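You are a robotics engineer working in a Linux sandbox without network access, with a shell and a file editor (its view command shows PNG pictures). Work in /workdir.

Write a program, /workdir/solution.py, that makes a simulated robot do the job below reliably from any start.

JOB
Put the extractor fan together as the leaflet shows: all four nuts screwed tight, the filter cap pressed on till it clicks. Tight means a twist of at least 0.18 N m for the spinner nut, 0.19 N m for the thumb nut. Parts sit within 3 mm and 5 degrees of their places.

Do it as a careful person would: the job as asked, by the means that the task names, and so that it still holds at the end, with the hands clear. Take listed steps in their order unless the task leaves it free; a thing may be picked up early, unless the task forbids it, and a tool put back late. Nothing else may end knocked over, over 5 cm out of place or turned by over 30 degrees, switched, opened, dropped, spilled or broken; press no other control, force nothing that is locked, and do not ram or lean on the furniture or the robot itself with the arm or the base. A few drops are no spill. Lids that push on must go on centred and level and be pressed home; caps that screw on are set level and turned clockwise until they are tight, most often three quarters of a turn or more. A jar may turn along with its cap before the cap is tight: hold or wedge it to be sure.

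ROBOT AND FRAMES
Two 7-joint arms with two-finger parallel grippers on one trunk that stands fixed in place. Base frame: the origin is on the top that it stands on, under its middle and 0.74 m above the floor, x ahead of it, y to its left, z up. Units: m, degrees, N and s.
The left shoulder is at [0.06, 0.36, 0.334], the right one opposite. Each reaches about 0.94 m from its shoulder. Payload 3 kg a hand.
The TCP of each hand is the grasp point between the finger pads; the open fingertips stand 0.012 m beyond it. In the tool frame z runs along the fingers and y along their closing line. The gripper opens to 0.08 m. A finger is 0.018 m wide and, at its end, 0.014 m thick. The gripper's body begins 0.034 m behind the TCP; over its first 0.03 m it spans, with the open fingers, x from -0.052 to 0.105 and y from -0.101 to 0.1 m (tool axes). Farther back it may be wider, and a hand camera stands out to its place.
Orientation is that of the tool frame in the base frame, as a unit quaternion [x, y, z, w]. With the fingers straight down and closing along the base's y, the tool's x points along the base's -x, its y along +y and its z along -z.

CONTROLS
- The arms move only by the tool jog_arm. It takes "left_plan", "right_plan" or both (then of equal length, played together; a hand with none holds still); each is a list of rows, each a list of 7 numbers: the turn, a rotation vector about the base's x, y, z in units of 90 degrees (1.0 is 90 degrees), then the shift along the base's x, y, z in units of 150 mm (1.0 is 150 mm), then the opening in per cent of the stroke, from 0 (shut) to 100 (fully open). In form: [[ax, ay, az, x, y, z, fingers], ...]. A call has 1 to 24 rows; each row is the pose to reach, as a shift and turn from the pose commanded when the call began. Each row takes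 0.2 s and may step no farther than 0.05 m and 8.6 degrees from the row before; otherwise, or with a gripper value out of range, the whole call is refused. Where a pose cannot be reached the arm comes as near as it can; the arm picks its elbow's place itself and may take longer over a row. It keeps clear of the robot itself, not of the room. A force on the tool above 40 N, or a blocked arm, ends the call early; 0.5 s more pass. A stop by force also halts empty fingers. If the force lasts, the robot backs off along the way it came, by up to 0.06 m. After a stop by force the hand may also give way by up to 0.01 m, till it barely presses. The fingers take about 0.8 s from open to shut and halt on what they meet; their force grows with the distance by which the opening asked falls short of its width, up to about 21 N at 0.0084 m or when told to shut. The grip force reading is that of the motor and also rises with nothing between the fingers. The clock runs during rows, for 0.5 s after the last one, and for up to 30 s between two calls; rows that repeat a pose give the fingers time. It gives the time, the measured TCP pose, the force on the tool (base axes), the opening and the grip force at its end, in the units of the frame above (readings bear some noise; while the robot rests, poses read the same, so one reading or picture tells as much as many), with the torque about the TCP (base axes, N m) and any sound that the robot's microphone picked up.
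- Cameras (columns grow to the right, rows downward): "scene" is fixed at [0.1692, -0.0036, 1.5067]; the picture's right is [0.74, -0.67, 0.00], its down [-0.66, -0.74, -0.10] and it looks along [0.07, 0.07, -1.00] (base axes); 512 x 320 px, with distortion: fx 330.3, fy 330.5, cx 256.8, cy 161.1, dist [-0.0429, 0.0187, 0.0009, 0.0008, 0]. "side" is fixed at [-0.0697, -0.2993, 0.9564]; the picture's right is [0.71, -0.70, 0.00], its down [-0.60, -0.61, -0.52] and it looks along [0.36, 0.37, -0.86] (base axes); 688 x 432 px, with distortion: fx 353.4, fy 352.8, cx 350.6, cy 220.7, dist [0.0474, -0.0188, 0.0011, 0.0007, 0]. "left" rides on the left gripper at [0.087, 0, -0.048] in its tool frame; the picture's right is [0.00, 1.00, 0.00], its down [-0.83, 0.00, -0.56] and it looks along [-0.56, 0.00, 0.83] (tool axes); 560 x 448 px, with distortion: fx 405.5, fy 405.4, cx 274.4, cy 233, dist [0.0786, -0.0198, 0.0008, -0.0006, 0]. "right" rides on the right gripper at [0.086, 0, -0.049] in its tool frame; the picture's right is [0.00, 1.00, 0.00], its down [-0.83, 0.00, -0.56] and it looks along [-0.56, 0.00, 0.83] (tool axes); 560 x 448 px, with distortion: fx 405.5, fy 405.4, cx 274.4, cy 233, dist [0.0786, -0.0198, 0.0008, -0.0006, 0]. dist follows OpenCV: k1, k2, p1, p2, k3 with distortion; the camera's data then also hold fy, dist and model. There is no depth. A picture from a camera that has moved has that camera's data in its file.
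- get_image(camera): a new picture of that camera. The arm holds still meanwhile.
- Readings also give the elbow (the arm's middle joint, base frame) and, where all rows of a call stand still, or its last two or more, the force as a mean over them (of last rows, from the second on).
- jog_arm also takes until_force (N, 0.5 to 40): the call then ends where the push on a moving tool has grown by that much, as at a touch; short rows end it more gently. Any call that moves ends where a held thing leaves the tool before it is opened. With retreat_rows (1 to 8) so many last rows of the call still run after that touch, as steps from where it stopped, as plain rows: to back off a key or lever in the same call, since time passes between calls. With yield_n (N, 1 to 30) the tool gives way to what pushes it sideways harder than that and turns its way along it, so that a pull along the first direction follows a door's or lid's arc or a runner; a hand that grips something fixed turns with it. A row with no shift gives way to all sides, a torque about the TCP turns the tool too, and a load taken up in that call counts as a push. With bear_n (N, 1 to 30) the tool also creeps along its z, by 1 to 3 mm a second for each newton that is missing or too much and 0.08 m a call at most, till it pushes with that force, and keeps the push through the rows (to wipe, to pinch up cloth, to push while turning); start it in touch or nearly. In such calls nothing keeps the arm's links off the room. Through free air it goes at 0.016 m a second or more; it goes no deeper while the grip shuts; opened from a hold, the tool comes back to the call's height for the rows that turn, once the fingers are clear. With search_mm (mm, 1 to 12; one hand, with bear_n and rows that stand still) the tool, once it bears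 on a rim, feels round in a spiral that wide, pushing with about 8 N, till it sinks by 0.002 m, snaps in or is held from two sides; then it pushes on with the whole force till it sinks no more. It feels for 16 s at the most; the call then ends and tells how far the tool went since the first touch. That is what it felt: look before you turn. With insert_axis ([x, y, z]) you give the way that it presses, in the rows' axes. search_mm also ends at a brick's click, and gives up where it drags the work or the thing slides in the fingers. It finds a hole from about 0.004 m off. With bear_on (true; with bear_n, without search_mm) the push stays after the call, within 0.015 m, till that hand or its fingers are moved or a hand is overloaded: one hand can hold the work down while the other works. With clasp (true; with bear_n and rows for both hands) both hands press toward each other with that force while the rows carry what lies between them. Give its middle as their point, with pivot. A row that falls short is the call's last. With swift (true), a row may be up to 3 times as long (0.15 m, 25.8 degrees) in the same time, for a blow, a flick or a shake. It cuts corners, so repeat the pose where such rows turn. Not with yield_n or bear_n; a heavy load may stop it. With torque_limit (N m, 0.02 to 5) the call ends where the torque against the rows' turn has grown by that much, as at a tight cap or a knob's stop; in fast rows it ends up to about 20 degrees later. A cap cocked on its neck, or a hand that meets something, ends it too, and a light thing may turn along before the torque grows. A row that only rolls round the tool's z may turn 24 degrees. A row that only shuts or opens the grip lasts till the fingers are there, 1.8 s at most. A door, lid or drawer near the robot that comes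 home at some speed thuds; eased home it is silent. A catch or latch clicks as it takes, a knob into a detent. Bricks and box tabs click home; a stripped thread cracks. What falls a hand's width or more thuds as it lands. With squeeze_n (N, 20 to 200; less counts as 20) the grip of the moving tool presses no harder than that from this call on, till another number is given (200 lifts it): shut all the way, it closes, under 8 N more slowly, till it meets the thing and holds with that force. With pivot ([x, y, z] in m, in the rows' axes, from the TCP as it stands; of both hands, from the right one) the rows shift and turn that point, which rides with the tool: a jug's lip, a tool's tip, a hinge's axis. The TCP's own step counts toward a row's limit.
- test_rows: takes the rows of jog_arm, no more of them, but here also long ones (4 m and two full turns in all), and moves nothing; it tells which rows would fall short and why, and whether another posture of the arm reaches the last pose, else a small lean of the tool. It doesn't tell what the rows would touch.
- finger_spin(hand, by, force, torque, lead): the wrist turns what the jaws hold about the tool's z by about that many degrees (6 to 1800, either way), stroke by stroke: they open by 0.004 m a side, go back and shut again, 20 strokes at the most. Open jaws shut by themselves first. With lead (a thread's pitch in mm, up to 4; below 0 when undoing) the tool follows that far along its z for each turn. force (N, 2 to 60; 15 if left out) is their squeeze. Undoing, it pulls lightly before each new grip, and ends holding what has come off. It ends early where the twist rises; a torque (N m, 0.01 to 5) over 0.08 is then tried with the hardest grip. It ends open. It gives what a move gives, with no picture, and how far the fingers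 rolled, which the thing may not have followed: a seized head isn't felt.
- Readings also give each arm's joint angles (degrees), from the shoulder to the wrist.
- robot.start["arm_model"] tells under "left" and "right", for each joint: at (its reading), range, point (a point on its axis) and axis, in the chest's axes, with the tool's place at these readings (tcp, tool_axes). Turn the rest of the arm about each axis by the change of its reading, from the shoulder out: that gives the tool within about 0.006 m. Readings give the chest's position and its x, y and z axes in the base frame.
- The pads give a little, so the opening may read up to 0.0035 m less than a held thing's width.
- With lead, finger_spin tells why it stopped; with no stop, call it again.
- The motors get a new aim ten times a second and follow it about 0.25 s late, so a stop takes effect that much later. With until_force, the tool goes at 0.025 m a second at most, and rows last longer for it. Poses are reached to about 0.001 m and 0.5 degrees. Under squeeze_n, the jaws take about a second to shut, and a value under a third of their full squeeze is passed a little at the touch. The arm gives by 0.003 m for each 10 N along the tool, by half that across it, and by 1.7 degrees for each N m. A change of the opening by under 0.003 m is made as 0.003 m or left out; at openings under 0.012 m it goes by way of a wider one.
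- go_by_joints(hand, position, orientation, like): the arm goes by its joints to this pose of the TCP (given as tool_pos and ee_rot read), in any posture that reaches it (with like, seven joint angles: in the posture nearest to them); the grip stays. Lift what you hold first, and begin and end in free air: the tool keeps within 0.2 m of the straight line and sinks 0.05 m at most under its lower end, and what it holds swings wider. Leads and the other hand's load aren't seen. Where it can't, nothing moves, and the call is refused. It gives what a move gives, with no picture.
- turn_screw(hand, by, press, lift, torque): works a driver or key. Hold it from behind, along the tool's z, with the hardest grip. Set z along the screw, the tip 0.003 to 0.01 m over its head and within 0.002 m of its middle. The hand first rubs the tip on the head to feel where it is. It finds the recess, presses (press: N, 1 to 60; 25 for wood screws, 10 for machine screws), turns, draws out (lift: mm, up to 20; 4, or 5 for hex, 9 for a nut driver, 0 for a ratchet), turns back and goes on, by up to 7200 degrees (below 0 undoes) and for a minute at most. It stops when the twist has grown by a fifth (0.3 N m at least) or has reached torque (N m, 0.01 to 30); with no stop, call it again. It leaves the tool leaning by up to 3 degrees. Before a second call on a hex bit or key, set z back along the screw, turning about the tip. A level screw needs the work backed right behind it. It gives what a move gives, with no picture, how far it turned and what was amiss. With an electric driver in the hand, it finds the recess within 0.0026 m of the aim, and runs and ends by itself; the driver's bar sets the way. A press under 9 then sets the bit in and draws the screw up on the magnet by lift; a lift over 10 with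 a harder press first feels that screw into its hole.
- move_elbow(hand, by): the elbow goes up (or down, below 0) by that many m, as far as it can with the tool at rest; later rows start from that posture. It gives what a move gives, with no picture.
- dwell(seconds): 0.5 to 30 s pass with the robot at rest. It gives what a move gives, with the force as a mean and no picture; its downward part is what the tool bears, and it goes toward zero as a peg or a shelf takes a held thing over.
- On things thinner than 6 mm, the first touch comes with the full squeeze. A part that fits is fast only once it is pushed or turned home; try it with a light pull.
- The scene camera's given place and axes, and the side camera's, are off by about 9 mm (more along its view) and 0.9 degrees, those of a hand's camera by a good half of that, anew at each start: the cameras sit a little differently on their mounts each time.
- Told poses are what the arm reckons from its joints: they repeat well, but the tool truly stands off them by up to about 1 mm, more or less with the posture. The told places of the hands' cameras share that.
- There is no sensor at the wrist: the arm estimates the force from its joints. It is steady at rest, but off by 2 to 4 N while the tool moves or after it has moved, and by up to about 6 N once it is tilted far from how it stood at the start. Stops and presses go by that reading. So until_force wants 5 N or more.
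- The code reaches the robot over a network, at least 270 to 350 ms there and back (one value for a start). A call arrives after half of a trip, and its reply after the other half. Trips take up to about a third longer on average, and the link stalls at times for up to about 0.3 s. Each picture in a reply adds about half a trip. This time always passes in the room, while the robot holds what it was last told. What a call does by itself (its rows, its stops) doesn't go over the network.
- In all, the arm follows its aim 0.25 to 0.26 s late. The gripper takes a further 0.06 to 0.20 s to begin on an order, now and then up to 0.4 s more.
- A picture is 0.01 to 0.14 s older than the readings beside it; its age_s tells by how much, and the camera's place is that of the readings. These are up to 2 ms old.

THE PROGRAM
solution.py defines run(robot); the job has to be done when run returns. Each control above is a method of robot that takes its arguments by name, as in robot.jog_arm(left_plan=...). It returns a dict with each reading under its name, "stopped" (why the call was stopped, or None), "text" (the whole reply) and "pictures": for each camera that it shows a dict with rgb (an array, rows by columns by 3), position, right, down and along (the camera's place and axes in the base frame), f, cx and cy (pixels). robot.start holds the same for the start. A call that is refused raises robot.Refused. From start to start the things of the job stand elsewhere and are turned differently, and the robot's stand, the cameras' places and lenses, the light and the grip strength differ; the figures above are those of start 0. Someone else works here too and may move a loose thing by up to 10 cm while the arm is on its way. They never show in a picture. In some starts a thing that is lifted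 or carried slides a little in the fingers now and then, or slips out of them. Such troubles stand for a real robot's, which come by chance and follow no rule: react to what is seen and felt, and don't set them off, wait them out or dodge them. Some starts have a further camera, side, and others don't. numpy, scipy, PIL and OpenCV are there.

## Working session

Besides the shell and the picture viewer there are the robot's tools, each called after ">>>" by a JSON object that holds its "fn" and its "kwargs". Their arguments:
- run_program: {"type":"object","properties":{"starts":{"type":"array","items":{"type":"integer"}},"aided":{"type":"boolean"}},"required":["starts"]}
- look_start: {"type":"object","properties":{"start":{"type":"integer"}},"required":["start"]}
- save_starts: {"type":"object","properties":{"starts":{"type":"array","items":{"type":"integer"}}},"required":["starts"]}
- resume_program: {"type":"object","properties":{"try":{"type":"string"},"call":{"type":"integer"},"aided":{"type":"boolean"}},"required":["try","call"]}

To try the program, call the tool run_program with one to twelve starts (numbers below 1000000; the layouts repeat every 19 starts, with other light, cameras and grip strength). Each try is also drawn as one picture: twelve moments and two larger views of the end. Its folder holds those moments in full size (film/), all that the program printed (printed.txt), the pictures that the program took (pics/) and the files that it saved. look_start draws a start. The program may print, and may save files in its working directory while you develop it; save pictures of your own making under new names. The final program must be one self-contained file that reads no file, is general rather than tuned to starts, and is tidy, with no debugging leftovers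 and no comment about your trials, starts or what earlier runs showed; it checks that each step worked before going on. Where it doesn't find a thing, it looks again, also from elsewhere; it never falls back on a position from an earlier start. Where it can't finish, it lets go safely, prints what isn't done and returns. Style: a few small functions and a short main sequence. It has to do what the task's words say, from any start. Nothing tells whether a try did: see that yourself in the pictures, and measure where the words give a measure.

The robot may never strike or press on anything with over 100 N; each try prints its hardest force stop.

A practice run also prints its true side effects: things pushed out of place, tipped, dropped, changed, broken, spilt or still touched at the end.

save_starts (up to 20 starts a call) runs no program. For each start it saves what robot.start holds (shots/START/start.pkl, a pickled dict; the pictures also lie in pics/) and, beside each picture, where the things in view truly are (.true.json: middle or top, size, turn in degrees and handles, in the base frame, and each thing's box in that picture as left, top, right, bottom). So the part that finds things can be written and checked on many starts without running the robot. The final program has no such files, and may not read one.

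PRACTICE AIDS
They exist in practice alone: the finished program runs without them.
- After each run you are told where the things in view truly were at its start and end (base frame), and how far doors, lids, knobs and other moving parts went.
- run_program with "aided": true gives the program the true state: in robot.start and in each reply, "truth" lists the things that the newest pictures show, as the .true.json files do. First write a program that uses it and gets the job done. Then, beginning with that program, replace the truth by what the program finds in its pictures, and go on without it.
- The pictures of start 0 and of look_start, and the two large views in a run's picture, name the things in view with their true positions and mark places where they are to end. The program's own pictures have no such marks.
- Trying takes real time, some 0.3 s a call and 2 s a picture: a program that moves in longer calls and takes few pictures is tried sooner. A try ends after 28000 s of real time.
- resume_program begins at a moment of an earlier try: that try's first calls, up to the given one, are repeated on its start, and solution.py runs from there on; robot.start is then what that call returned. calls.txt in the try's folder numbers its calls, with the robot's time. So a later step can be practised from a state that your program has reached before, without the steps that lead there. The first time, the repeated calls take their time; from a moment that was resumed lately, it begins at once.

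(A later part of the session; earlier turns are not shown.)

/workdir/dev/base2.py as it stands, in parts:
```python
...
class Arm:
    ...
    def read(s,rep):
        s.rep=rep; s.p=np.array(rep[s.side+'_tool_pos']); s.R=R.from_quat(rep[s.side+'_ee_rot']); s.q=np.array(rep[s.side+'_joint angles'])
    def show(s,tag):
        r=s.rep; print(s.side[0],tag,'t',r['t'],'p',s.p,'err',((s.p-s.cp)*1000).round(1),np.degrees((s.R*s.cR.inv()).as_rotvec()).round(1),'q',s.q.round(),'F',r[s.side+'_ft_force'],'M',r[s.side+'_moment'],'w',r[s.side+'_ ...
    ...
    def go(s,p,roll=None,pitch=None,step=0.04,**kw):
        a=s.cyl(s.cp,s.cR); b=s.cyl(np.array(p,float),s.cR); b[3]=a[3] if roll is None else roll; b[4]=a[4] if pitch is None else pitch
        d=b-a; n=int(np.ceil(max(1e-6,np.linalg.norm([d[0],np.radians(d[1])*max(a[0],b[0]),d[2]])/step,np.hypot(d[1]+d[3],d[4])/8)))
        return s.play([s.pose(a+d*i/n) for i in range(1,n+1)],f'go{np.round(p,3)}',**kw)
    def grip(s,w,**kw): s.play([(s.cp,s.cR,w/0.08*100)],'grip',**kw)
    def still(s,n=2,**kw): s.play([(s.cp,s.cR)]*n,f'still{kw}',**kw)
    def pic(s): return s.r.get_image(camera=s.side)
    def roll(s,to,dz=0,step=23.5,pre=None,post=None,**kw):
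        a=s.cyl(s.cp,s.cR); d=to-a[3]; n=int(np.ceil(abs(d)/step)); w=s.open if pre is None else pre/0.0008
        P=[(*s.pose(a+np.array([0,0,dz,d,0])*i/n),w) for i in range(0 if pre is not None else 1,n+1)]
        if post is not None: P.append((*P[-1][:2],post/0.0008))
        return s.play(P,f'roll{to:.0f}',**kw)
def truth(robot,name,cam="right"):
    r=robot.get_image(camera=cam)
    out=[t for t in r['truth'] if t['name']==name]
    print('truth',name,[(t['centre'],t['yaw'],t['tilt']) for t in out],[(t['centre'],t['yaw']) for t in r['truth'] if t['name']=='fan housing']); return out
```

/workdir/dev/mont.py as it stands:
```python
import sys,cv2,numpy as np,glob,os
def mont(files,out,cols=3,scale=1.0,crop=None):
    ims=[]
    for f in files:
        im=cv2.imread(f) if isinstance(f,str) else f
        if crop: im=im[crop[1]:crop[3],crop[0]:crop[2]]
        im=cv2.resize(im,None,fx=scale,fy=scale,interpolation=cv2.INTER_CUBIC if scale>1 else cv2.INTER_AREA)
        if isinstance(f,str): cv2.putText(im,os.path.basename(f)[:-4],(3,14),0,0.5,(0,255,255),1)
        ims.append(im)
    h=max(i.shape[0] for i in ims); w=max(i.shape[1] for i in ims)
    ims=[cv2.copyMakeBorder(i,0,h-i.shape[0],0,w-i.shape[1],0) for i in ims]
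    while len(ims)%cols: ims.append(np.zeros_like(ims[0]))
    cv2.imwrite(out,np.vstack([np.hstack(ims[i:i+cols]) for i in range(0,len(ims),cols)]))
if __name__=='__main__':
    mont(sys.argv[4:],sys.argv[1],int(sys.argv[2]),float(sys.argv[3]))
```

View /workdir/runs/011_start0/film.png

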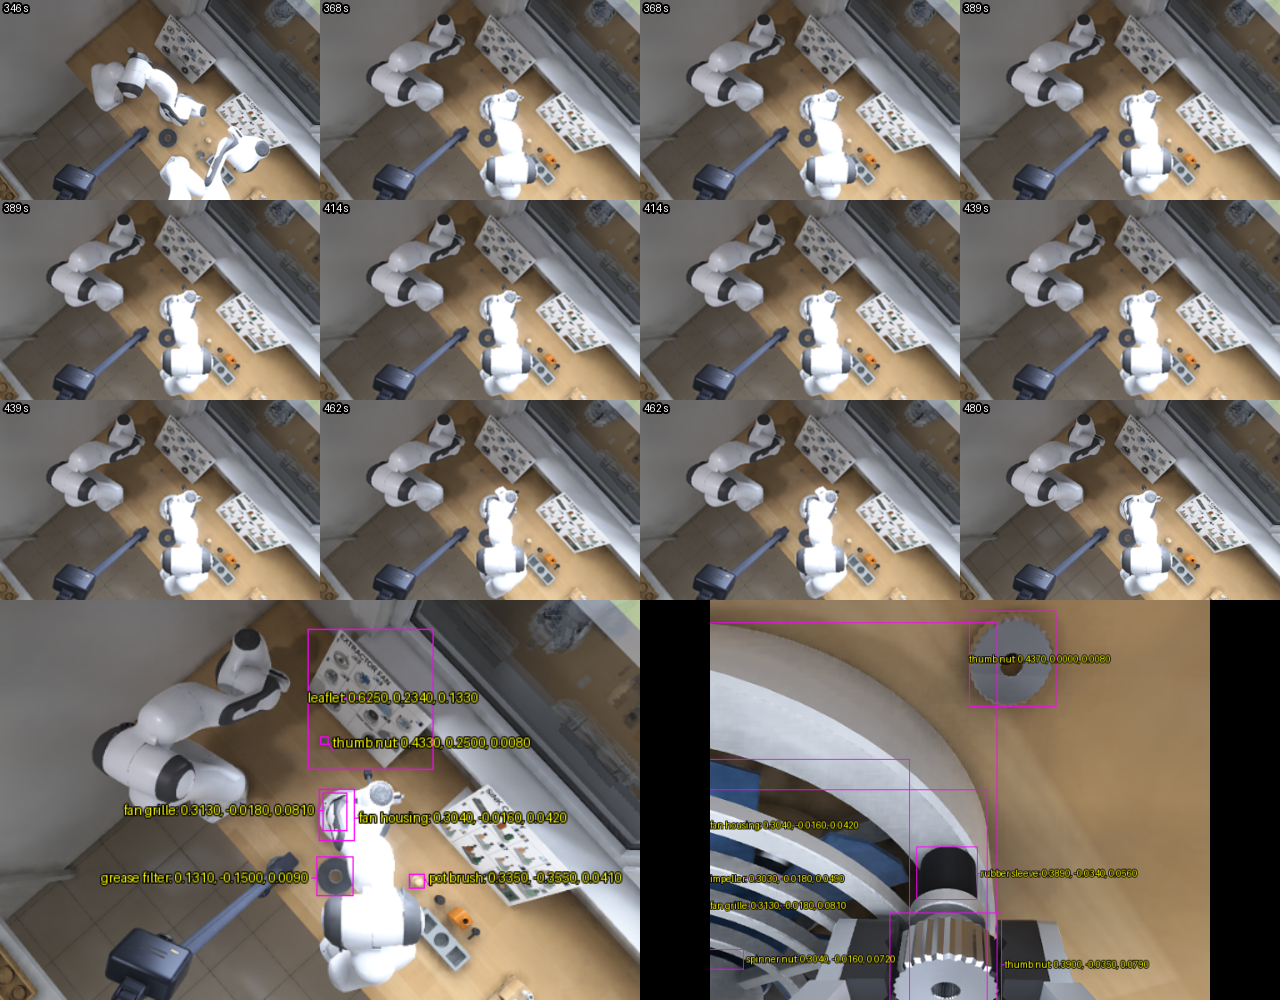

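```bash
cd /workdir; cat > dev/e9.py <<'E'
def run(robot):
    L=Arm(robot,'left'); A=Arm(robot,'right')
    H=np.array([0.3032,-0.017]); a0=-101+90
    S=[H+0.088*np.array([np.cos(a),np.sin(a)]) for a in np.radians(a0+120*np.arange(3))]
    L.grip(0.06); L.go([*H,0.18]); L.go([0.38,0.5,0.22],0,0); L.go([0.40,0.52,0.45])
    p=(0.391,-0.239); A.grip(0.04)
    A.go([*p,0.2],70); A.go([*p,0.016]); A.grip(0); A.go([*p,0.14]); A.go([*S[0],0.13],190); A.go([*S[0],0.105]); truth(robot,'thumb nut')
    A.go([*S[0],0.088],until_force=5); truth(robot,'thumb nut')
    for i in range(8):
        A.roll(-95,dz=-0.0008)
        A.roll(190 if i<7 else 45,pre=0.036,post=0)
    truth(robot,'thumb nut')
    for tq in (0.24,0.3,0.45):
        r=robot.finger_spin(hand='right',by=120,lead=1,torque=tq); A.read(r); A.cp,A.cR=A.p,A.R; A.open=r['right_opening']/0.0008; A.show('spin'); print(r['stopped'],r['text'][:400]); truth(robot,'thumb nut')
    A.grip(0.05); A.go([*S[0],0.2]); A.go([0.42,-0.45,0.45],0)
    f=(0.131,-0.15); L.grip(0.075)
    L.go([0.36,0.05,0.25],0); L.go([*H,0.2]); L.pic(); L.go([0.2,-0.17,0.2],100); L.go([*f,0.12]); L.pic(); L.go([*f,0.021]); L.pic(); L.grip(0); L.pic()
    L.go([*f,0.15]); truth(robot,'grease filter','left'); L.go([H[0],H[1]-0.045,0.22]); L.pic(); L.go([*H,0.15]); L.pic(); L.go([*H,0.125]); L.pic(); truth(robot,'grease filter','left')
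    L.go([*H,0.08],until_force=7); truth(robot,'grease filter','left'); truth(robot,'fan grille','left')
E
cat dev/base2.py dev/e9.py > solution.py
```

```text
(no output)
```

>>> {"fn": "resume_program", "kwargs": {"try": "008_start0", "call": 120, "aided": true}}

```text
start 0: the program ran to its end; ended at 522 s after 63 calls; force stops 0; side effects: vent filter is still touched; picture: runs/013_start0/film.png
truly, at the start (base frame, m): fan housing middle [0.276, 0.308, 0.042], turned -93.0 degrees; impeller middle [0.172, 0.104, 0.013], turned -100.0 degrees; rubber sleeve middle [0.422, 0.13, 0.01], turned -8.0 degrees; rubber sleeve middle [0.463, 0.149, 0.01], turned -143.0 degrees; rubber sleeve middle [0.422, 0.716, 0.01], turned -76.0 degrees; fan grille middle [0.184, 0.523, 0.015], turned 4.0 degrees; grease filter middle [0.131, -0.15, 0.009], turned 94.0 degrees; spinner nut middle [0.467, 0.342, 0.01], turned -79.0 degrees; thumb nut middle [0.433, 0.25, 0.008], turned -68.0 degrees; thumb nut middle [0.391, -0.239, 0.008], turned 111.0 degrees; thumb nut middle [0.437, 0.0, 0.008], turned -39.0 degrees; filter cap middle [0.362, 0.525, 0.009], turned 105.0 degrees; leaflet middle [0.62, 0.237, 0.133], turned -88.0 degrees; leaflet middle [0.624, -0.445, 0.133], turned -90.0 degrees
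truly, at the end (base frame, m): fan housing middle [0.304, -0.017, 0.042], turned -102.0 degrees; impeller middle [0.304, -0.019, 0.049], turned -105.0 degrees; fan grille middle [0.313, -0.019, 0.081], turned -102.0 degrees; grease filter middle [0.304, -0.017, 0.079], turned 120.0 degrees; thumb nut middle [0.433, 0.25, 0.008], turned -68.0 degrees; thumb nut middle [0.39, -0.035, 0.079], turned -128.0 degrees; thumb nut middle [0.437, 0.0, 0.008], turned -39.0 degrees; filter cap middle [0.362, 0.525, 0.009], turned 105.0 degrees; pump spring middle [0.25, -0.32, 0.013], turned -180.0 degrees; pot brush middle [0.335, -0.355, 0.041], turned -180.0 degrees; brush cup middle [0.23, -0.39, 0.024], turned -180.0 degrees; leaflet middle [0.625, 0.234, 0.133], turned -89.0 degrees; leaflet middle [0.624, -0.445, 0.133], turned -90.0 degrees; amber soap bottle middle [0.36, -0.55, 0.052], turned -94.0 degrees; pump collar middle [0.355, -0.465, 0.015], turned 180.0 degrees
0.2] [ 0.4 -0.   0. ] q [ 21. -14.  25. 146.   8.  47.  -6.] F [-2.0, 2.0, -2.1] M [-0.28, -0.05, -0.07] w 0.0752 0.1 
l go[ 0.303 -0.017  0.2  ] t 499.0 p [ 0.3034 -0.0178  0.2005] err [ 0.2 -0.8  0.5] [ 0.  -0.2  0.4] q [ 26.  -5.  32. 146.   4.  39.  -3.] F [-0.2, -0.6, -0.8] M [0.15, 0.17, -0.01] w 0.0752 0.2 
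l go[ 0.2  -0.17  0.2 ] t 502.5 p [ 0.2003 -0.17    0.1998] err [ 0.3  0.  -0.2] [0.4 0.1 0.4] q [ 41.  13.  35. 126. -10.  44. 108.] F [-0.9, 0.2, -1.6] M [0.03, 0.01, -0.07] w 0.0752 0.2 
l go[ 0.131 -0.15   0.12 ] t 504.1 p [ 0.1305 -0.1503  0.12  ] err [-0.5 -0.3  0. ] [0.1 0.1 0. ] q [ 47.  19.  34. 134. -19.  32. 114.] F [-0.3, 0.7, -2.9] M [-0.05, 0.15, 0.0] w 0.0752 0.1 
l go[ 0.131 -0.15   0.021] t 506.1 p [ 0.1309 -0.1508  0.0208] err [-0.1 -0.8 -0.2] [0.2 0.3 0. ] q [ 67.  31.  12. 131. -18.  20. 113.] F [-1.1, 0.1, -1.4] M [-0.01, 0.12, -0.03] w 0.0752 0.0 
l grip t 508.9 p [ 0.1312 -0.1506  0.021 ] err [ 0.2 -0.6 -0. ] [-0.   0.1  0.1] q [ 68.  31.  12. 131. -18.  19. 113.] F [-0.8, -0.2, -1.5] M [0.03, 0.15, -0.02] w 0.0486 20.7 
l go[ 0.131 -0.15   0.15 ] t 511.0 p [ 0.1312 -0.1501  0.1504] err [ 0.2 -0.1  0.4] [0.1 0.1 0.1] q [ 69.  12.  13. 134.  -4.  35. 103.] F [-1.0, 0.7, -2.9] M [-0.03, -0.03, -0.11] w 0.0486 21.1 
truth grease filter [([0.132, -0.15, 0.138], 95.0, 0)] [([0.304, -0.017, 0.042], -102.0)]
l go[ 0.303 -0.062  0.22 ] t 513.6 p [ 0.3036 -0.0618  0.2203] err [0.4 0.2 0.3] [ 0.  -0.1  0.3] q [ 56.  -1.   4. 138.   0.  43. 100.] F [0.3, -0.1, -2.5] M [0.0, 0.03, -0.07] w 0.0486 21.4 
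l go[ 0.303 -0.017  0.15 ] t 515.5 p [ 0.3036 -0.0162  0.1504] err [0.4 0.8 0.4] [-0.1 -0.   0.2] q [ 54.   2.   3. 147.  -0.  30. 100.] F [-1.3, -0.3, -1.8] M [0.08, -0.07, 0.03] w 0.0486 21.2 
l go[ 0.303 -0.017  0.125] t 517.0 p [ 0.3035 -0.017   0.1253] err [0.3 0.  0.3] [-0.1 -0.   0.1] q [ 54.   6.   3. 147.  -1.  26. 101.] F [0.7, -1.0, -1.6] M [0.2, 0.24, -0.09] w 0.0486 21.3 
truth grease filter [([0.304, -0.017, 0.113], 120.0, 0)] [([0.304, -0.017, 0.042], -102.0)]
l go[ 0.303 -0.017  0.08 ] t 520.5 p [ 0.3038 -0.0169  0.0911] err [ 0.6  0.1 11.1] [0.  0.  0.1] q [ 54.  12.   3. 147.  -2.  21. 102.] F [-0.7, 1.3, -0.8] M [-0.09, 0.03, -0.14] w 0.0486 20.9 ['stopped in row 2 (left hand): the force on the tool changed by as much as was asked; the c']
truth grease filter [([0.304, -0.017, 0.079], 120.0, 0)] [([0.304, -0.017, 0.042], -102.0)]
truth fan grille [([0.313, -0.019, 0.081], -102.0, 0)] [([0.304, -0.017, 0.042], -102.0)]
```

```bash
cd /workdir; grep -n -A7 "roll45" runs/013_start0/printed.txt | cut -c1-330; grep -A12 "spin t" runs/013_start0/printed.txt | grep -v "^left\|^chest\|^right_" | cut -c1-400 | head -24; ls runs/013_start0/pics/*.png | tail -12; tail -3 runs/013_start0/calls.txt;  python3 dev/mont.py tmp/m.png 3 1 $(ls runs/013_start0/pics/*left.png | tail -11 | head -9)
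```

```text
30:r roll45 t 438.1 p [ 0.3901 -0.0338  0.0859] err [ 0.7 -0.2 -0.1] [0.1 0.  0.1] q [101.  25. -51. 141.  42.  29. -75.] F [-0.4, -0.6, 0.8] M [-0.14, -0.26, 0.34] w 0.0253 20.5 
31-truth thumb nut [([0.433, 0.25, 0.008], -68.0, 0), ([0.39, -0.034, 0.079], -126.0, 0), ([0.437, 0.0, 0.008], -39.0, 0)] [([0.304, -0.017, 0.042], -102.0)]
32-r spin t 447.0 p [ 0.3895 -0.0347  0.0861] err [0. 0. 0.] [0. 0. 0.] q [ 91.  20. -41. 143.  32.  25.  52.] F [-0.1, -0.1, -0.3] M [-0.08, -0.08, 0.01] w 0.0394 0.0 ['fingers rolled: 120.0', 'strokes: 2']
33-None t: 447.0
34-left_tool_pos: [0.4002, 0.5198, 0.4501]
35-left_ee_rot: [-0.219, 0.976, 0.001, -0.001]
36-left_ft_force: [-1.3, -0.8, -1.7]
37-left_mean force: [-1.41, -0.87, -1.81]
r spin t 447.0 p [ 0.3895 -0.0347  0.0861] err [0. 0. 0.] [0. 0. 0.] q [ 91.  20. -41. 143.  32.  25.  52.] F [-0.1, -0.1, -0.3] M [-0.08, -0.08, 0.01] w 0.0394 0.0 ['fingers rolled: 120.0', 'strokes: 2']
None t: 447.0
--
r spin t 463.6 p [ 0.3899 -0.0356  0.0866] err [0. 0. 0.] [0. 0. 0.] q [ 91.  20. -42. 143.  32.  25. 112.] F [-0.4, -0.2, 0.5] M [-0.05, 0.02, 0.14] w 0.0403 0.1 ['fingers rolled: 120.0', 'strokes: 2']
None t: 463.6
--
r spin t 485.4 p [ 0.3898 -0.0358  0.0865] err [0. 0. 0.] [0. 0. 0.] q [ 82.  18. -34. 144.  24.  24. 117.] F [0.2, 0.3, 0.7] M [-0.09, 0.02, -0.09] w 0.039 0.1 ['fingers rolled: 120.0', 'strokes: 2']
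None t: 485.4
runs/013_start0/pics/192_right.png
runs/013_start0/pics/200_left.png
runs/013_start0/pics/203_left.png
runs/013_start0/pics/205_left.png
runs/013_start0/pics/207_left.png
runs/013_start0/pics/209_left.png
runs/013_start0/pics/211_left.png
runs/013_start0/pics/214_left.png
runs/013_start0/pics/216_left.png
runs/013_start0/pics/217_left.png
runs/013_start0/pics/219_left.png
runs/013_start0/pics/220_left.png
181 520.5 s jog_arm
182 520.9 s get_image
183 521.3 s get_image
```

View /workdir/tmp/m.png

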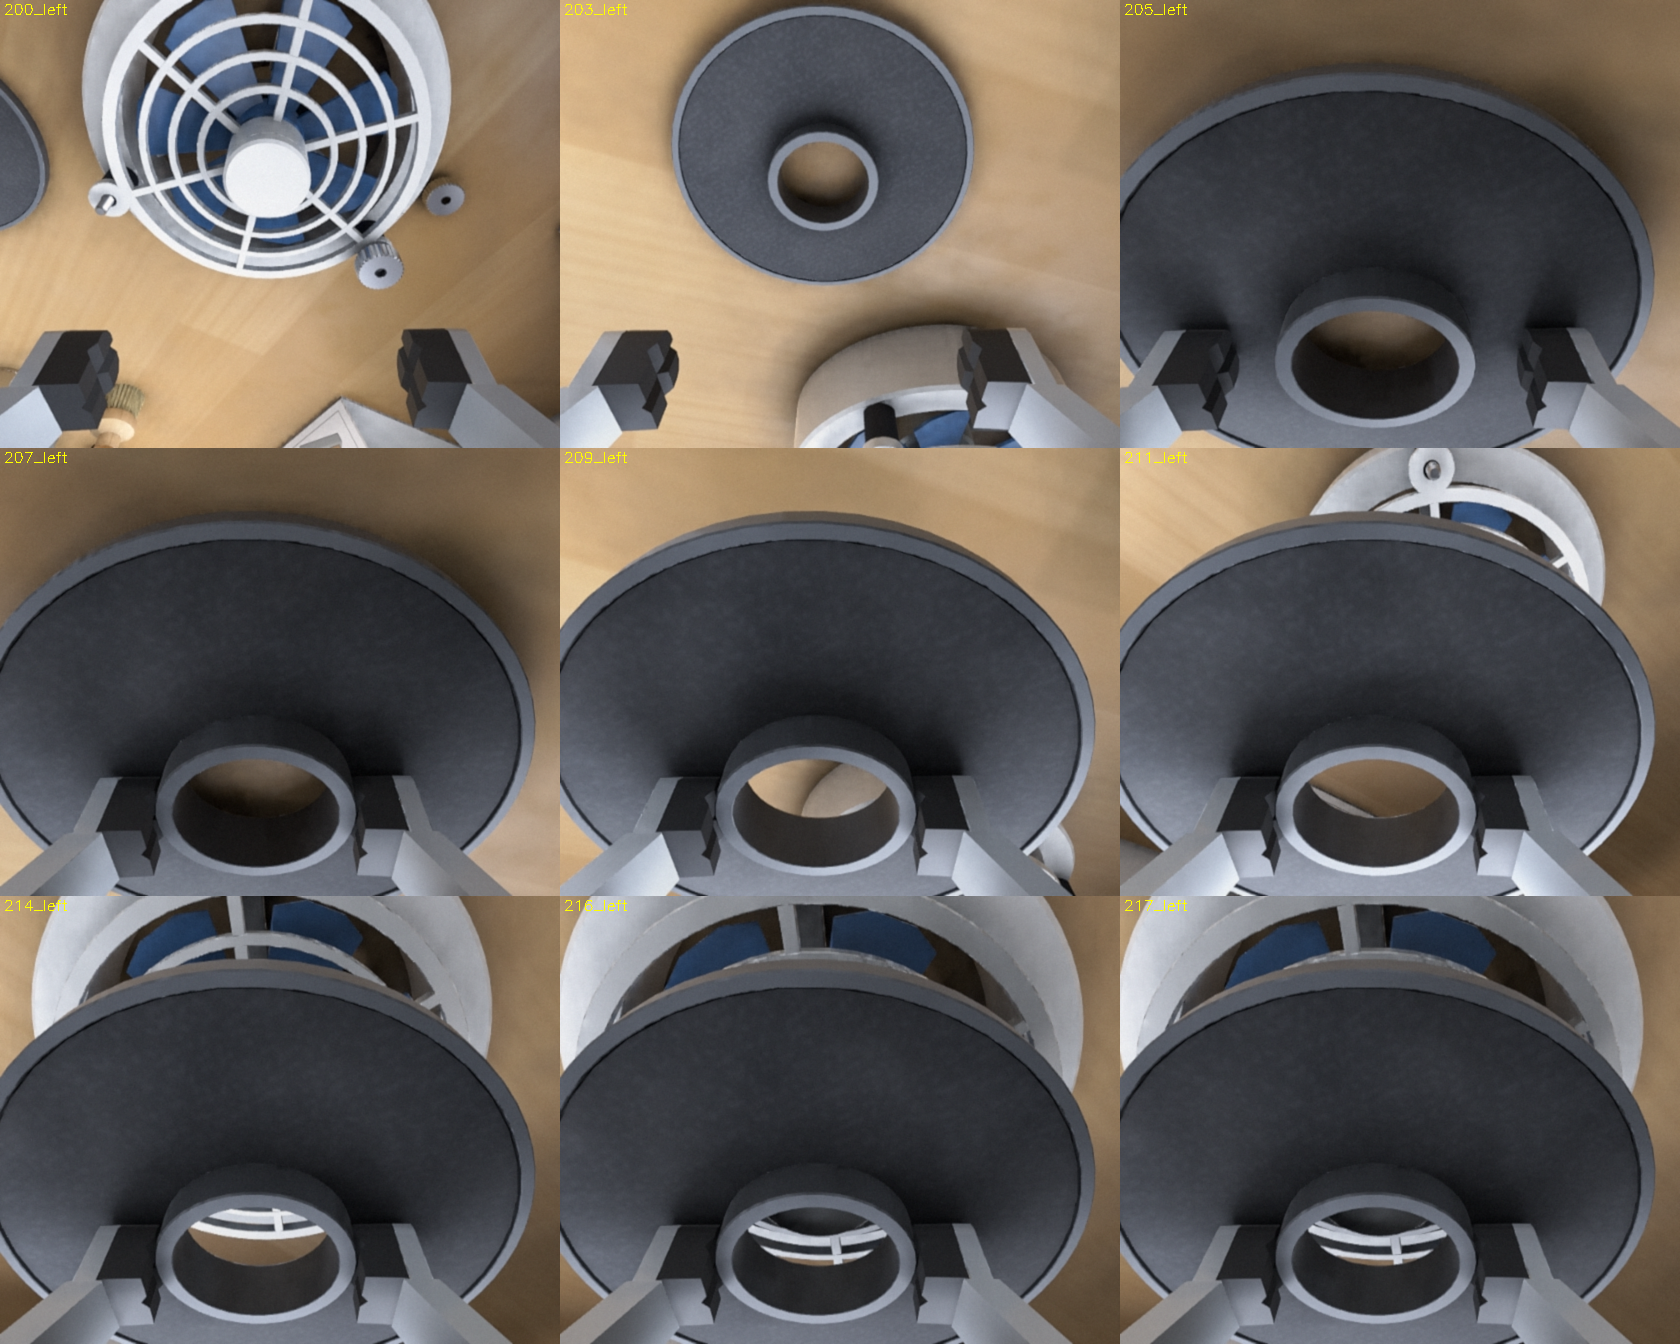

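```bash
cd /workdir; grep "roll\|truth thumb\|spin t" runs/013_start0/printed.txt | sed -e 's/p \[.*err/err/; s/(\[0.433[^)]*), //; s/, (\[0.437[^)]*)//' | cut -c1-170; echo; grep "roll\|truth thumb" runs/011_start0/printed.txt | sed -e 's/p \[.*err/err/; s/(\[0.433[^)]*), //; s/, (\[0.437[^)]*)//; s/q \[[^]]*\]//' | cut -c1-130 | tail -42
```

```text
truth thumb nut [([0.39, -0.034, 0.097], -105.0, 0)] [([0.303, -0.017, 0.042], -101.0)]
truth thumb nut [([0.389, -0.034, 0.085], -108.0, 0)] [([0.303, -0.017, 0.042], -101.0)]
r roll-95 t 376.8 err [ 0.1 -0.2  0.4] [-0.  -0.1  0.4] q [120.  42. -69. 139.  63.  44.  52.] F [1.0, 0.1, 0.2] M [-0.24, -0.03, 0.14] w 0.0246 21.0 
r roll190 t 381.4 err [0.3 0.2 0.3] [-0.  -0.1 -0.1] q [  73.   15.  -26.  144.   16.   23. -202.] F [-0.8, 0.8, 0.3] M [0.03, -0.16, 0.22] w 0.0253 21.2 
r roll-95 t 384.9 err [-0.1  0.   0.4] [ 0.2 -0.1 -0.2] q [120.  42. -69. 139.  64.  44.  52.] F [-0.3, -0.4, -0.3] M [-0.2, -0.13, 0.1] w 0.0253 21.1 
r roll190 t 389.5 err [0.5 0.3 0.3] [-0.  -0.1 -0.2] q [  73.   15.  -26.  144.   16.   23. -202.] F [1.3, 0.7, 0.7] M [-0.07, -0.04, 0.02] w 0.0246 20.5 
r roll-95 t 392.9 err [-0.4  0.2  0.3] [ 0.1  0.1 -0.3] q [120.  42. -69. 139.  64.  44.  52.] F [-3.5, 1.3, -1.0] M [-0.09, -0.29, 0.09] w 0.0246 20.7 
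r roll190 t 397.8 err [ 0.5  0.3 -0.1] [-0.  -0.1 -0.2] q [  73.   16.  -26.  144.   17.   23. -202.] F [0.8, 0.3, 0.5] M [-0.13, -0.17, 0.06] w 0.0253 21.1 
r roll-95 t 401.2 err [-0.2  0.1  0.3] [ 0.2  0.1 -0.3] q [119.  42. -68. 139.  64.  44.  52.] F [-2.7, 1.1, -0.1] M [-0.03, -0.08, 0.13] w 0.0253 21.2 
r roll190 t 406.0 err [0.3 0.  0.6] [-0.3  0.1 -0.1] q [  73.   16.  -26.  144.   17.   24. -202.] F [0.5, 0.4, -1.2] M [-0.13, -0.08, 0.02] w 0.0246 21.0 
r roll-95 t 409.6 err [-0.2 -0.2  0.6] [-0.  -0.1 -0.3] q [120.  42. -68. 139.  64.  44.  52.] F [-2.0, -2.4, 3.4] M [-0.22, -0.09, 0.06] w 0.0246 21.7 
r roll190 t 414.9 err [ 0.1 -0.1 -0.1] [ 0.1 -0.1 -0.1] q [  73.   16.  -25.  144.   17.   23. -202.] F [-0.5, -0.1, -0.1] M [0.08, -0.1, 0.11] w 0.0253 21.2 
r roll-95 t 418.3 err [ 0.  -0.4  0.3] [ 0.  -0.  -0.4] q [119.  42. -68. 139.  64.  44.  52.] F [0.1, -0.9, -1.2] M [-0.03, 0.01, 0.06] w 0.0253 21.0 
r roll190 t 423.2 err [ 0.4 -0.1  0.4] [-0.2 -0.3 -0.2] q [  73.   16.  -26.  144.   17.   23. -202.] F [0.4, -0.2, -1.0] M [-0.21, 0.06, 0.05] w 0.0246 21.3 
r roll-95 t 426.6 err [-0.1  0.   0.5] [ 0.1 -0.1 -0.3] q [119.  42. -68. 139.  65.  44.  52.] F [-0.7, -0.6, 0.4] M [-0.15, -0.04, 0.16] w 0.0246 21.4 
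r roll190 t 431.3 err [ 0.2 -0.3  0.2] [-0.2 -0.2 -0.1] q [  72.   16.  -25.  144.   16.   23. -202.] F [1.7, -0.4, 0.3] M [-0.07, -0.07, 0.1] w 0.0253 21.3 
r roll-95 t 434.7 err [-0.2  0.5  0.7] [-0.1 -0.1 -0.2] q [119.  43. -68. 139.  65.  44.  52.] F [-2.4, 0.7, -0.4] M [-0.21, -0.13, 0.09] w 0.025 20.8 
r roll45 t 438.1 err [ 0.7 -0.2 -0.1] [0.1 0.  0.1] q [101.  25. -51. 141.  42.  29. -75.] F [-0.4, -0.6, 0.8] M [-0.14, -0.26, 0.34] w 0.0253 20.5 
truth thumb nut [([0.39, -0.034, 0.079], -126.0, 0)] [([0.304, -0.017, 0.042], -102.0)]
r spin t 447.0 err [0. 0. 0.] [0. 0. 0.] q [ 91.  20. -41. 143.  32.  25.  52.] F [-0.1, -0.1, -0.3] M [-0.08, -0.08, 0.01] w 0.0394 0.0 ['fingers rolled: 120.0', 'stroke
truth thumb nut [([0.39, -0.035, 0.079], -126.0, 0)] [([0.304, -0.017, 0.042], -102.0)]
r spin t 463.6 err [0. 0. 0.] [0. 0. 0.] q [ 91.  20. -42. 143.  32.  25. 112.] F [-0.4, -0.2, 0.5] M [-0.05, 0.02, 0.14] w 0.0403 0.1 ['fingers rolled: 120.0', 'strokes:
truth thumb nut [([0.39, -0.035, 0.079], -127.0, 0)] [([0.304, -0.017, 0.042], -102.0)]
r spin t 485.4 err [0. 0. 0.] [0. 0. 0.] q [ 82.  18. -34. 144.  24.  24. 117.] F [0.2, 0.3, 0.7] M [-0.09, 0.02, -0.09] w 0.039 0.1 ['fingers rolled: 120.0', 'strokes: 2
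truth thumb nut [([0.39, -0.035, 0.079], -128.0, 0)] [([0.304, -0.017, 0.042], -102.0)]

r roll190 t 404.7 err [-0.2  0.2 -0.1] [-0.   0.1  0.2]  F [-0.7, 0.4, -0.8] M [-0.07, -0.11, 0.1] w 0.025 21.1 
r roll-95 t 408.2 err [-0.5  0.1  0.1] [ 0.  -0.  -0.3]  F [1.3, 0.1, -0.7] M [-0.15, 0.06, 0.05] w 0.0246 20.8 
truth thumb nut [([0.389, -0.034, 0.081], -94.0, 0)] [([0.303, -0.017, 0.042], -101.0)]
r roll190 t 413.5 err [-0.2  0.3  0.2] [-0.1 -0.3  0.2]  F [0.8, -0.1, -1.0] M [-0.17, 0.08, 0.06] w 0.0253 20.6 
r roll-95 t 416.9 err [-0.4  0.4  0.4] [0.1 0.1 0.2]  F [-1.8, -0.7, -1.0] M [-0.39, -0.3, 0.18] w 0.0253 21.2 
r roll190 t 421.6 err [-0.3  0.3  0.3] [-0.  -0.1  0.3]  F [1.5, 0.4, 0.8] M [-0.06, -0.07, 0.18] w 0.0246 20.8 
r roll-95 t 425.0 err [-0.2 -0.1  0.5] [-0.  -0.1  0.3]  F [-2.0, -1.9, 0.5] M [-0.02, -0.42, 0.09] w 0.0246 21.1 
r roll190 t 429.8 err [ 0.2 -0.  -0.3] [-0.1 -0.2  0.3]  F [1.2, -0.6, -0.3] M [-0.19, -0.05, 0.25] w 0.0253 20.4 
r roll-95 t 433.2 err [-0.2  0.7  0.4] [-0.1  0.   0.3]  F [0.0, -0.3, 0.0] M [-0.22, -0.16, 0.1] w 0.025 21.0 
truth thumb nut [([0.39, -0.034, 0.079], -126.0, 0)] [([0.304, -0.017, 0.042], -102.0)]
r roll190 t 438.5 err [ 0.2 -0.3 -0.1] [-0.1  0.2  0.5]  F [1.1, -2.0, 0.4] M [-0.04, -0.11, 0.3] w 0.0253 21.2 
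truth thumb nut [([0.39, -0.034, 0.079], -126.0, 0)] [([0.304, -0.017, 0.042], -101.0)]
r roll160 t 440.5 err [ 0.6 -0.2 -0. ] [-0.   0.1  0.4]  F [2.4, -1.5, 0.0] M [-0.19, -0.16, 0.08] w 0.0256 20.8 
truth thumb nut [([0.39, -0.034, 0.079], -127.0, 0)] [([0.304, -0.017, 0.042], -102.0)]
r roll130 t 442.4 err [ 0.4 -0.4  0.2] [0.  0.2 0.4]  F [0.6, -3.5, -0.2] M [0.16, -0.23, 0.07] w 0.0256 21.3 
r roll100 t 443.9 err [-0.2  0.1  0.2] [0.2 0.2 0.5]  F [-1.3, 0.2, 0.1] M [-0.1, 0.05, 0.12] w 0.0256 21.6 
truth thumb nut [([0.39, -0.034, 0.079], -127.0, 0)] [([0.304, -0.017, 0.042], -102.0)]
r roll70 t 445.8 err [0.2 0.1 0.4] [-0.   0.1  0.4]  F [0.1, -0.2, 0.9] M [-0.14, 0.01, 0.13] w 0.0256 21.2 
r roll40 t 447.3 err [0.5 0.2 0.5] [ 0.2 -0.   0.5]  F [1.7, 0.9, -1.4] M [-0.13, -0.01, 0.1] w 0.0256 20.9 
truth thumb nut [([0.39, -0.035, 0.079], -127.0, 0)] [([0.304, -0.017, 0.042], -102.0)]
r roll10 t 449.2 err [ 0.7 -0.   0.5] [ 0.2 -0.2  0.2]  F [3.0, -0.2, 0.1] M [0.05, -0.3, 0.29] w 0.0256 21.4 
r roll-20 t 450.6 err [ 0.3 -0.5  0.5] [-0.  -0.   0.3]  F [3.1, -1.6, -0.8] M [-0.08, 0.07, 0.12] w 0.0256 21.0 
truth thumb nut [([0.39, -0.034, 0.079], -128.0, 0)] [([0.304, -0.017, 0.042], -102.0)]
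r roll-50 t 452.8 err [ 0.1 -0.5  0.5] [ 0.  -0.   0.2]  F [2.7, -2.2, 0.5] M [-0.04, -0.24, 0.14] w 0.0256 21.1 
r roll-80 t 454.2 err [-0.6  0.1  0.5] [-0.  -0.1  0.3]  F [-0.5, -2.3, -0.7] M [0.01, 0.02, 0.17] w 0.0256 20.9 
truth thumb nut [([0.39, -0.035, 0.079], -128.0, 0)] [([0.304, -0.017, 0.042], -102.0)]
r roll190 t 459.1 err [ 0.4  0.2 -0.1] [-0.  -0.1  0.3]  F [2.5, 0.2, 0.8] M [-0.08, 0.02, 0.13] w 0.0253 21.1 
r roll160 t 460.6 err [ 0.1 -0.3  0.2] [ 0.  -0.1  0.6]  F [0.7, -3.5, 0.6] M [-0.24, -0.12, 0.09] w 0.0256 21.7 
truth thumb nut [([0.39, -0.035, 0.079], -128.0, 0)] [([0.304, -0.016, 0.042], -102.0)]
r roll130 t 462.4 err [ 0.1 -0.3  0.1] [-0.   0.   0.5]  F [0.4, -2.6, 1.2] M [-0.05, -0.09, 0.37] w 0.0256 21.1 
r roll100 t 463.9 err [-0.5  0.1  0. ] [0.1 0.1 0.4]  F [-1.7, -0.1, 1.3] M [-0.32, 0.04, 0.15] w 0.0256 20.9 
truth thumb nut [([0.39, -0.034, 0.079], -128.0, 0)] [([0.304, -0.016, 0.042], -102.0)]
r roll70 t 465.8 err [-0.3  0.4  0.2] [0.2 0.  0.4]  F [0.6, -0.2, 1.1] M [-0.04, -0.21, 0.2] w 0.0256 21.1 
r roll40 t 467.2 err [0.4 0.2 0.6] [ 0.3 -0.1  0.2]  F [0.7, 0.0, 0.6] M [-0.12, -0.1, 0.18] w 0.0256 21.2 
truth thumb nut [([0.39, -0.035, 0.079], -129.0, 0)] [([0.304, -0.016, 0.042], -102.0)]
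r roll10 t 469.1 err [ 0.8 -0.2  0.6] [ 0.1 -0.1  0.2]  F [1.6, -1.8, -0.2] M [-0.38, -0.11, 0.31] w 0.0256 21.2 
r roll-20 t 470.6 err [ 0.6 -0.9  0.2] [ 0.  -0.1  0.1]  F [3.4, -1.4, -0.5] M [-0.11, 0.01, 0.12] w 0.0256 21.4 
truth thumb nut [([0.39, -0.035, 0.079], -129.0, 0)] [([0.304, -0.016, 0.042], -102.0)]
r roll-50 t 472.7 err [ 0.3 -1.1  0.1] [-0.  -0.2  0.2]  F [0.5, -4.1, 0.7] M [-0.18, 0.03, 0.21] w 0.0256 21.0 
r roll-80 t 474.1 err [-0.3 -0.6  0.1] [0.1 0.1 0.3]  F [-0.6, -4.5, 1.2] M [0.12, 0.16, 0.26] w 0.0256 20.6 
truth thumb nut [([0.39, -0.035, 0.079], -129.0, 0)] [([0.304, -0.016, 0.042], -102.0)]
r roll190 t 479.4 err [ 0.3 -0.4  0. ] [0.  0.  0.3]  F [3.5, -1.0, 1.0] M [-0.17, 0.09, 0.01] w 0.0253 21.6 
```

```bash
cd /workdir; cat > dev/e10.py <<'E'
def run(robot):
    L=Arm(robot,'left'); A=Arm(robot,'right')
    H=np.array([0.3037,-0.017]); S=np.array([0.3897,-0.0345])
    def spin(**kw):
        r=robot.finger_spin(hand='right',**kw); A.read(r); A.cp,A.cR=A.p,A.R; A.open=r['right_opening']/0.0008; A.show(f'spin{kw}'); truth(robot,'thumb nut')
    L.grip(0.075); L.go([*H,0.2]); L.pic()
    c=(0.362,0.525); L.go([0.36,0.4,0.2],0); L.go([*c,0.12]); L.pic(); L.go([*c,0.015]); L.pic(); L.grip(0); L.pic(); L.go([*c,0.15]); L.go([*H,0.16]); L.pic(); L.go([*H,0.122]); L.pic()
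    L.go([*H,0.09],until_force=6); truth(robot,'filter cap','left')
    for n in (10,16,22,28):
        L.still(4,bear_n=n); print(L.rep['text'][-300:] if 'click' in L.rep['text'] else '', [k for k in L.rep if not k.startswith(('left','right'))]); truth(robot,'filter cap','left')
    L.grip(0.075); L.go([*H,0.2]); truth(robot,'filter cap','left'); L.go([0.40,0.52,0.45],0)
    A.go([*S,0.2],100); A.grip(0.04); A.go([*S,0.086]); truth(robot,'thumb nut')
    for tq in (0.12,0.2,0.26,0.34,0.5):
        A.go([*S,0.086],60); A.grip(0); A.roll(130); truth(robot,'thumb nut'); spin(by=200,lead=1,torque=tq)
    A.go([*S,0.086],150)
    for tq in (0.2,0.25,0.3,0.35)*2:
        A.grip(0); A.roll(110,step=4,torque_limit=tq); A.grip(0.04); A.go([*S,0.086],150)
    truth(robot,'thumb nut'); A.go([*S,0.2]); A.go([0.42,-0.1,0.2],0)
    for tq in (0.12,0.16,0.2,0.25):
        A.roll(-40,step=4,torque_limit=tq); A.roll(0)
    A.grip(0)
    for pitch in (25,40,55,70,-20,-35):
        A.go([0.42,-0.2,0.11],0 if pitch<0 or pitch<30 else 90,pitch); A.go([0.42,-0.2,0.0],until_force=8); A.go([0.42,-0.2,0.11]); A.go([0.42,-0.2,0.11],None,0)
E
cat dev/base2.py dev/e10.py > solution.py
```

```text
(no output)
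```

>>> {"fn": "resume_program", "kwargs": {"try": "013_start0", "call": 183, "aided": true}}

```text
start 0: the program ran to its end; ended at 767 s after 132 calls; force stops 3, the hardest at 40 N; side effects: none; picture: runs/014_start0/film.png
truly, at the start (base frame, m): fan housing middle [0.276, 0.308, 0.042], turned -93.0 degrees; impeller middle [0.172, 0.104, 0.013], turned -100.0 degrees; rubber sleeve middle [0.422, 0.13, 0.01], turned -8.0 degrees; rubber sleeve middle [0.463, 0.149, 0.01], turned -143.0 degrees; rubber sleeve middle [0.422, 0.716, 0.01], turned -76.0 degrees; fan grille middle [0.184, 0.523, 0.015], turned 4.0 degrees; grease filter middle [0.131, -0.15, 0.009], turned 94.0 degrees; spinner nut middle [0.467, 0.342, 0.01], turned -79.0 degrees; thumb nut middle [0.433, 0.25, 0.008], turned -68.0 degrees; thumb nut middle [0.391, -0.239, 0.008], turned 111.0 degrees; thumb nut middle [0.437, 0.0, 0.008], turned -39.0 degrees; filter cap middle [0.362, 0.525, 0.009], turned 105.0 degrees; leaflet middle [0.62, 0.237, 0.133], turned -88.0 degrees; leaflet middle [0.624, -0.445, 0.133], turned -90.0 degrees
truly, at the end (base frame, m): fan housing middle [0.28, -0.015, 0.042], turned -101.0 degrees; impeller middle [0.28, -0.017, 0.049], turned -104.0 degrees; rubber sleeve middle [0.223, -0.082, 0.056], turned 161.0 degrees; fan grille middle [0.289, -0.016, 0.081], turned -100.0 degrees; grease filter middle [0.281, -0.015, 0.079], turned 130.0 degrees; thumb nut middle [0.433, 0.25, 0.008], turned -68.0 degrees; thumb nut middle [0.367, -0.031, 0.079], turned -126.0 degrees; thumb nut middle [0.437, 0.0, 0.008], turned -39.0 degrees; filter cap middle [0.28, -0.015, 0.097], turned 22.0 degrees; pot brush middle [0.335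, -0.355, 0.041], turned -180.0 degrees; pump spring middle [0.25, -0.32, 0.013], turned -180.0 degrees; brush cup middle [0.23, -0.39, 0.024], turned -180.0 degrees; pump collar middle [0.355, -0.465, 0.015], turned 180.0 degrees; leaflet middle [0.624, -0.445, 0.133], turned -90.0 degrees; amber soap bottle middle [0.36, -0.55, 0.052], turned -94.0 degrees; sink caddy middle [0.26, -0.565, 0.018], turned -90.0 degrees
-43.  61. -30.] F [-0.5, -1.4, -1.6] M [0.14, -0.32, -0.24] w 0.0 0.0 ['hardest press of base, trunk or arm so far: 41 N']
r go[ 0.42 -0.2   0.11] t 744.1 p [ 0.4197 -0.1999  0.1106] err [-0.3  0.1  0.6] [ 0.2 -0.1  0.3] q [ 70.   2. -45. 158.   6.  21. -94.] F [0.0, 0.7, -1.4] M [-0.02, -0.01, 0.11] w 0.0 0.0 ['hardest press of base, trunk or arm so far: 41 N']
r go[ 0.42 -0.2   0.11] t 747.3 p [ 0.4198 -0.1999  0.1104] err [-0.2  0.1  0.4] [ 0.2 -0.3 -0. ] q [ 74.   9. -34. 153. 104.  -1. -87.] F [-0.3, 1.9, 0.2] M [-0.32, -0.18, 0.03] w 0.0 0.1 ['hardest press of base, trunk or arm so far: 41 N']
r go[ 0.42 -0.2   0.  ] t 752.3 p [ 0.4201 -0.2     0.0147] err [ 0.1  0.  14.7] [ 0.1 -0.1  0.1] q [  80.   34.  -40.  145.  131.   17. -106.] F [-0.6, 0.3, 0.8] M [-0.15, 0.01, 0.1] w 0.0 0.0 ['hardest press of base, trunk or arm so far: 41 N', 'stopped in row 3 (right hand): the force on the tool changed by as much as was asked; the ']
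r go[ 0.42 -0.2   0.11] t 753.9 p [ 0.4195 -0.2001  0.1103] err [-0.5 -0.1  0.3] [0.1 0.  0. ] q [ 77.   9. -37. 153. 103.  -0. -86.] F [-1.0, 2.4, -0.6] M [-0.43, -0.15, -0.02] w 0.0 0.0 ['hardest press of base, trunk or arm so far: 41 N']
r go[ 0.42 -0.2   0.11] t 755.6 p [ 0.4193 -0.2001  0.1095] err [-0.7 -0.1 -0.5] [-0.1  0.1  0.1] q [100.   8. -72. 157.  19.  22. -14.] F [-0.3, 1.3, -0.7] M [-0.23, -0.04, 0.1] w 0.0 0.0 ['hardest press of base, trunk or arm so far: 41 N']
r go[ 0.42 -0.2   0.11] t 758.6 p [ 0.4196 -0.1994  0.1098] err [-0.4  0.6 -0.2] [-0.3 -0.2 -0.1] q [124.  42. -78. 158. 136.  30. -96.] F [-0.5, 0.4, -1.6] M [0.1, -0.14, -0.06] w 0.0 0.1 ['hardest press of base, trunk or arm so far: 41 N']
r go[ 0.42 -0.2   0.  ] t 763.5 p [ 0.4199 -0.1997  0.0151] err [-0.1  0.3 15.1] [-0.3  0.1 -0.1] q [ 110.   57.  -58.  153.  152.   40. -100.] F [-0.8, 1.9, 0.2] M [-0.24, -0.16, -0.1] w 0.0 0.0 ['hardest press of base, trunk or arm so far: 41 N', 'stopped in row 3 (right hand): the force on the tool passed its limit at 40 N (the reading']
r go[ 0.42 -0.2   0.11] t 764.9 p [ 0.4201 -0.2004  0.1104] err [ 0.1 -0.4  0.4] [-0.4  0.1 -0.1] q [124.  42. -78. 158. 135.  30. -96.] F [-0.1, 1.5, -0.3] M [-0.19, 0.06, -0.25] w 0.0 0.1 ['hardest press of base, trunk or arm so far: 41 N']
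r go[ 0.42 -0.2   0.11] t 766.7 p [ 0.4203 -0.2001  0.1101] err [ 0.3 -0.1  0.1] [-0.2 -0.2 -0.1] q [115.  34. -81. 152.  61.  39. -42.] F [-0.3, 1.5, -0.4] M [-0.17, -0.1, 0.0] w 0.0 0.1 ['hardest press of base, trunk or arm so far: 41 N']
```

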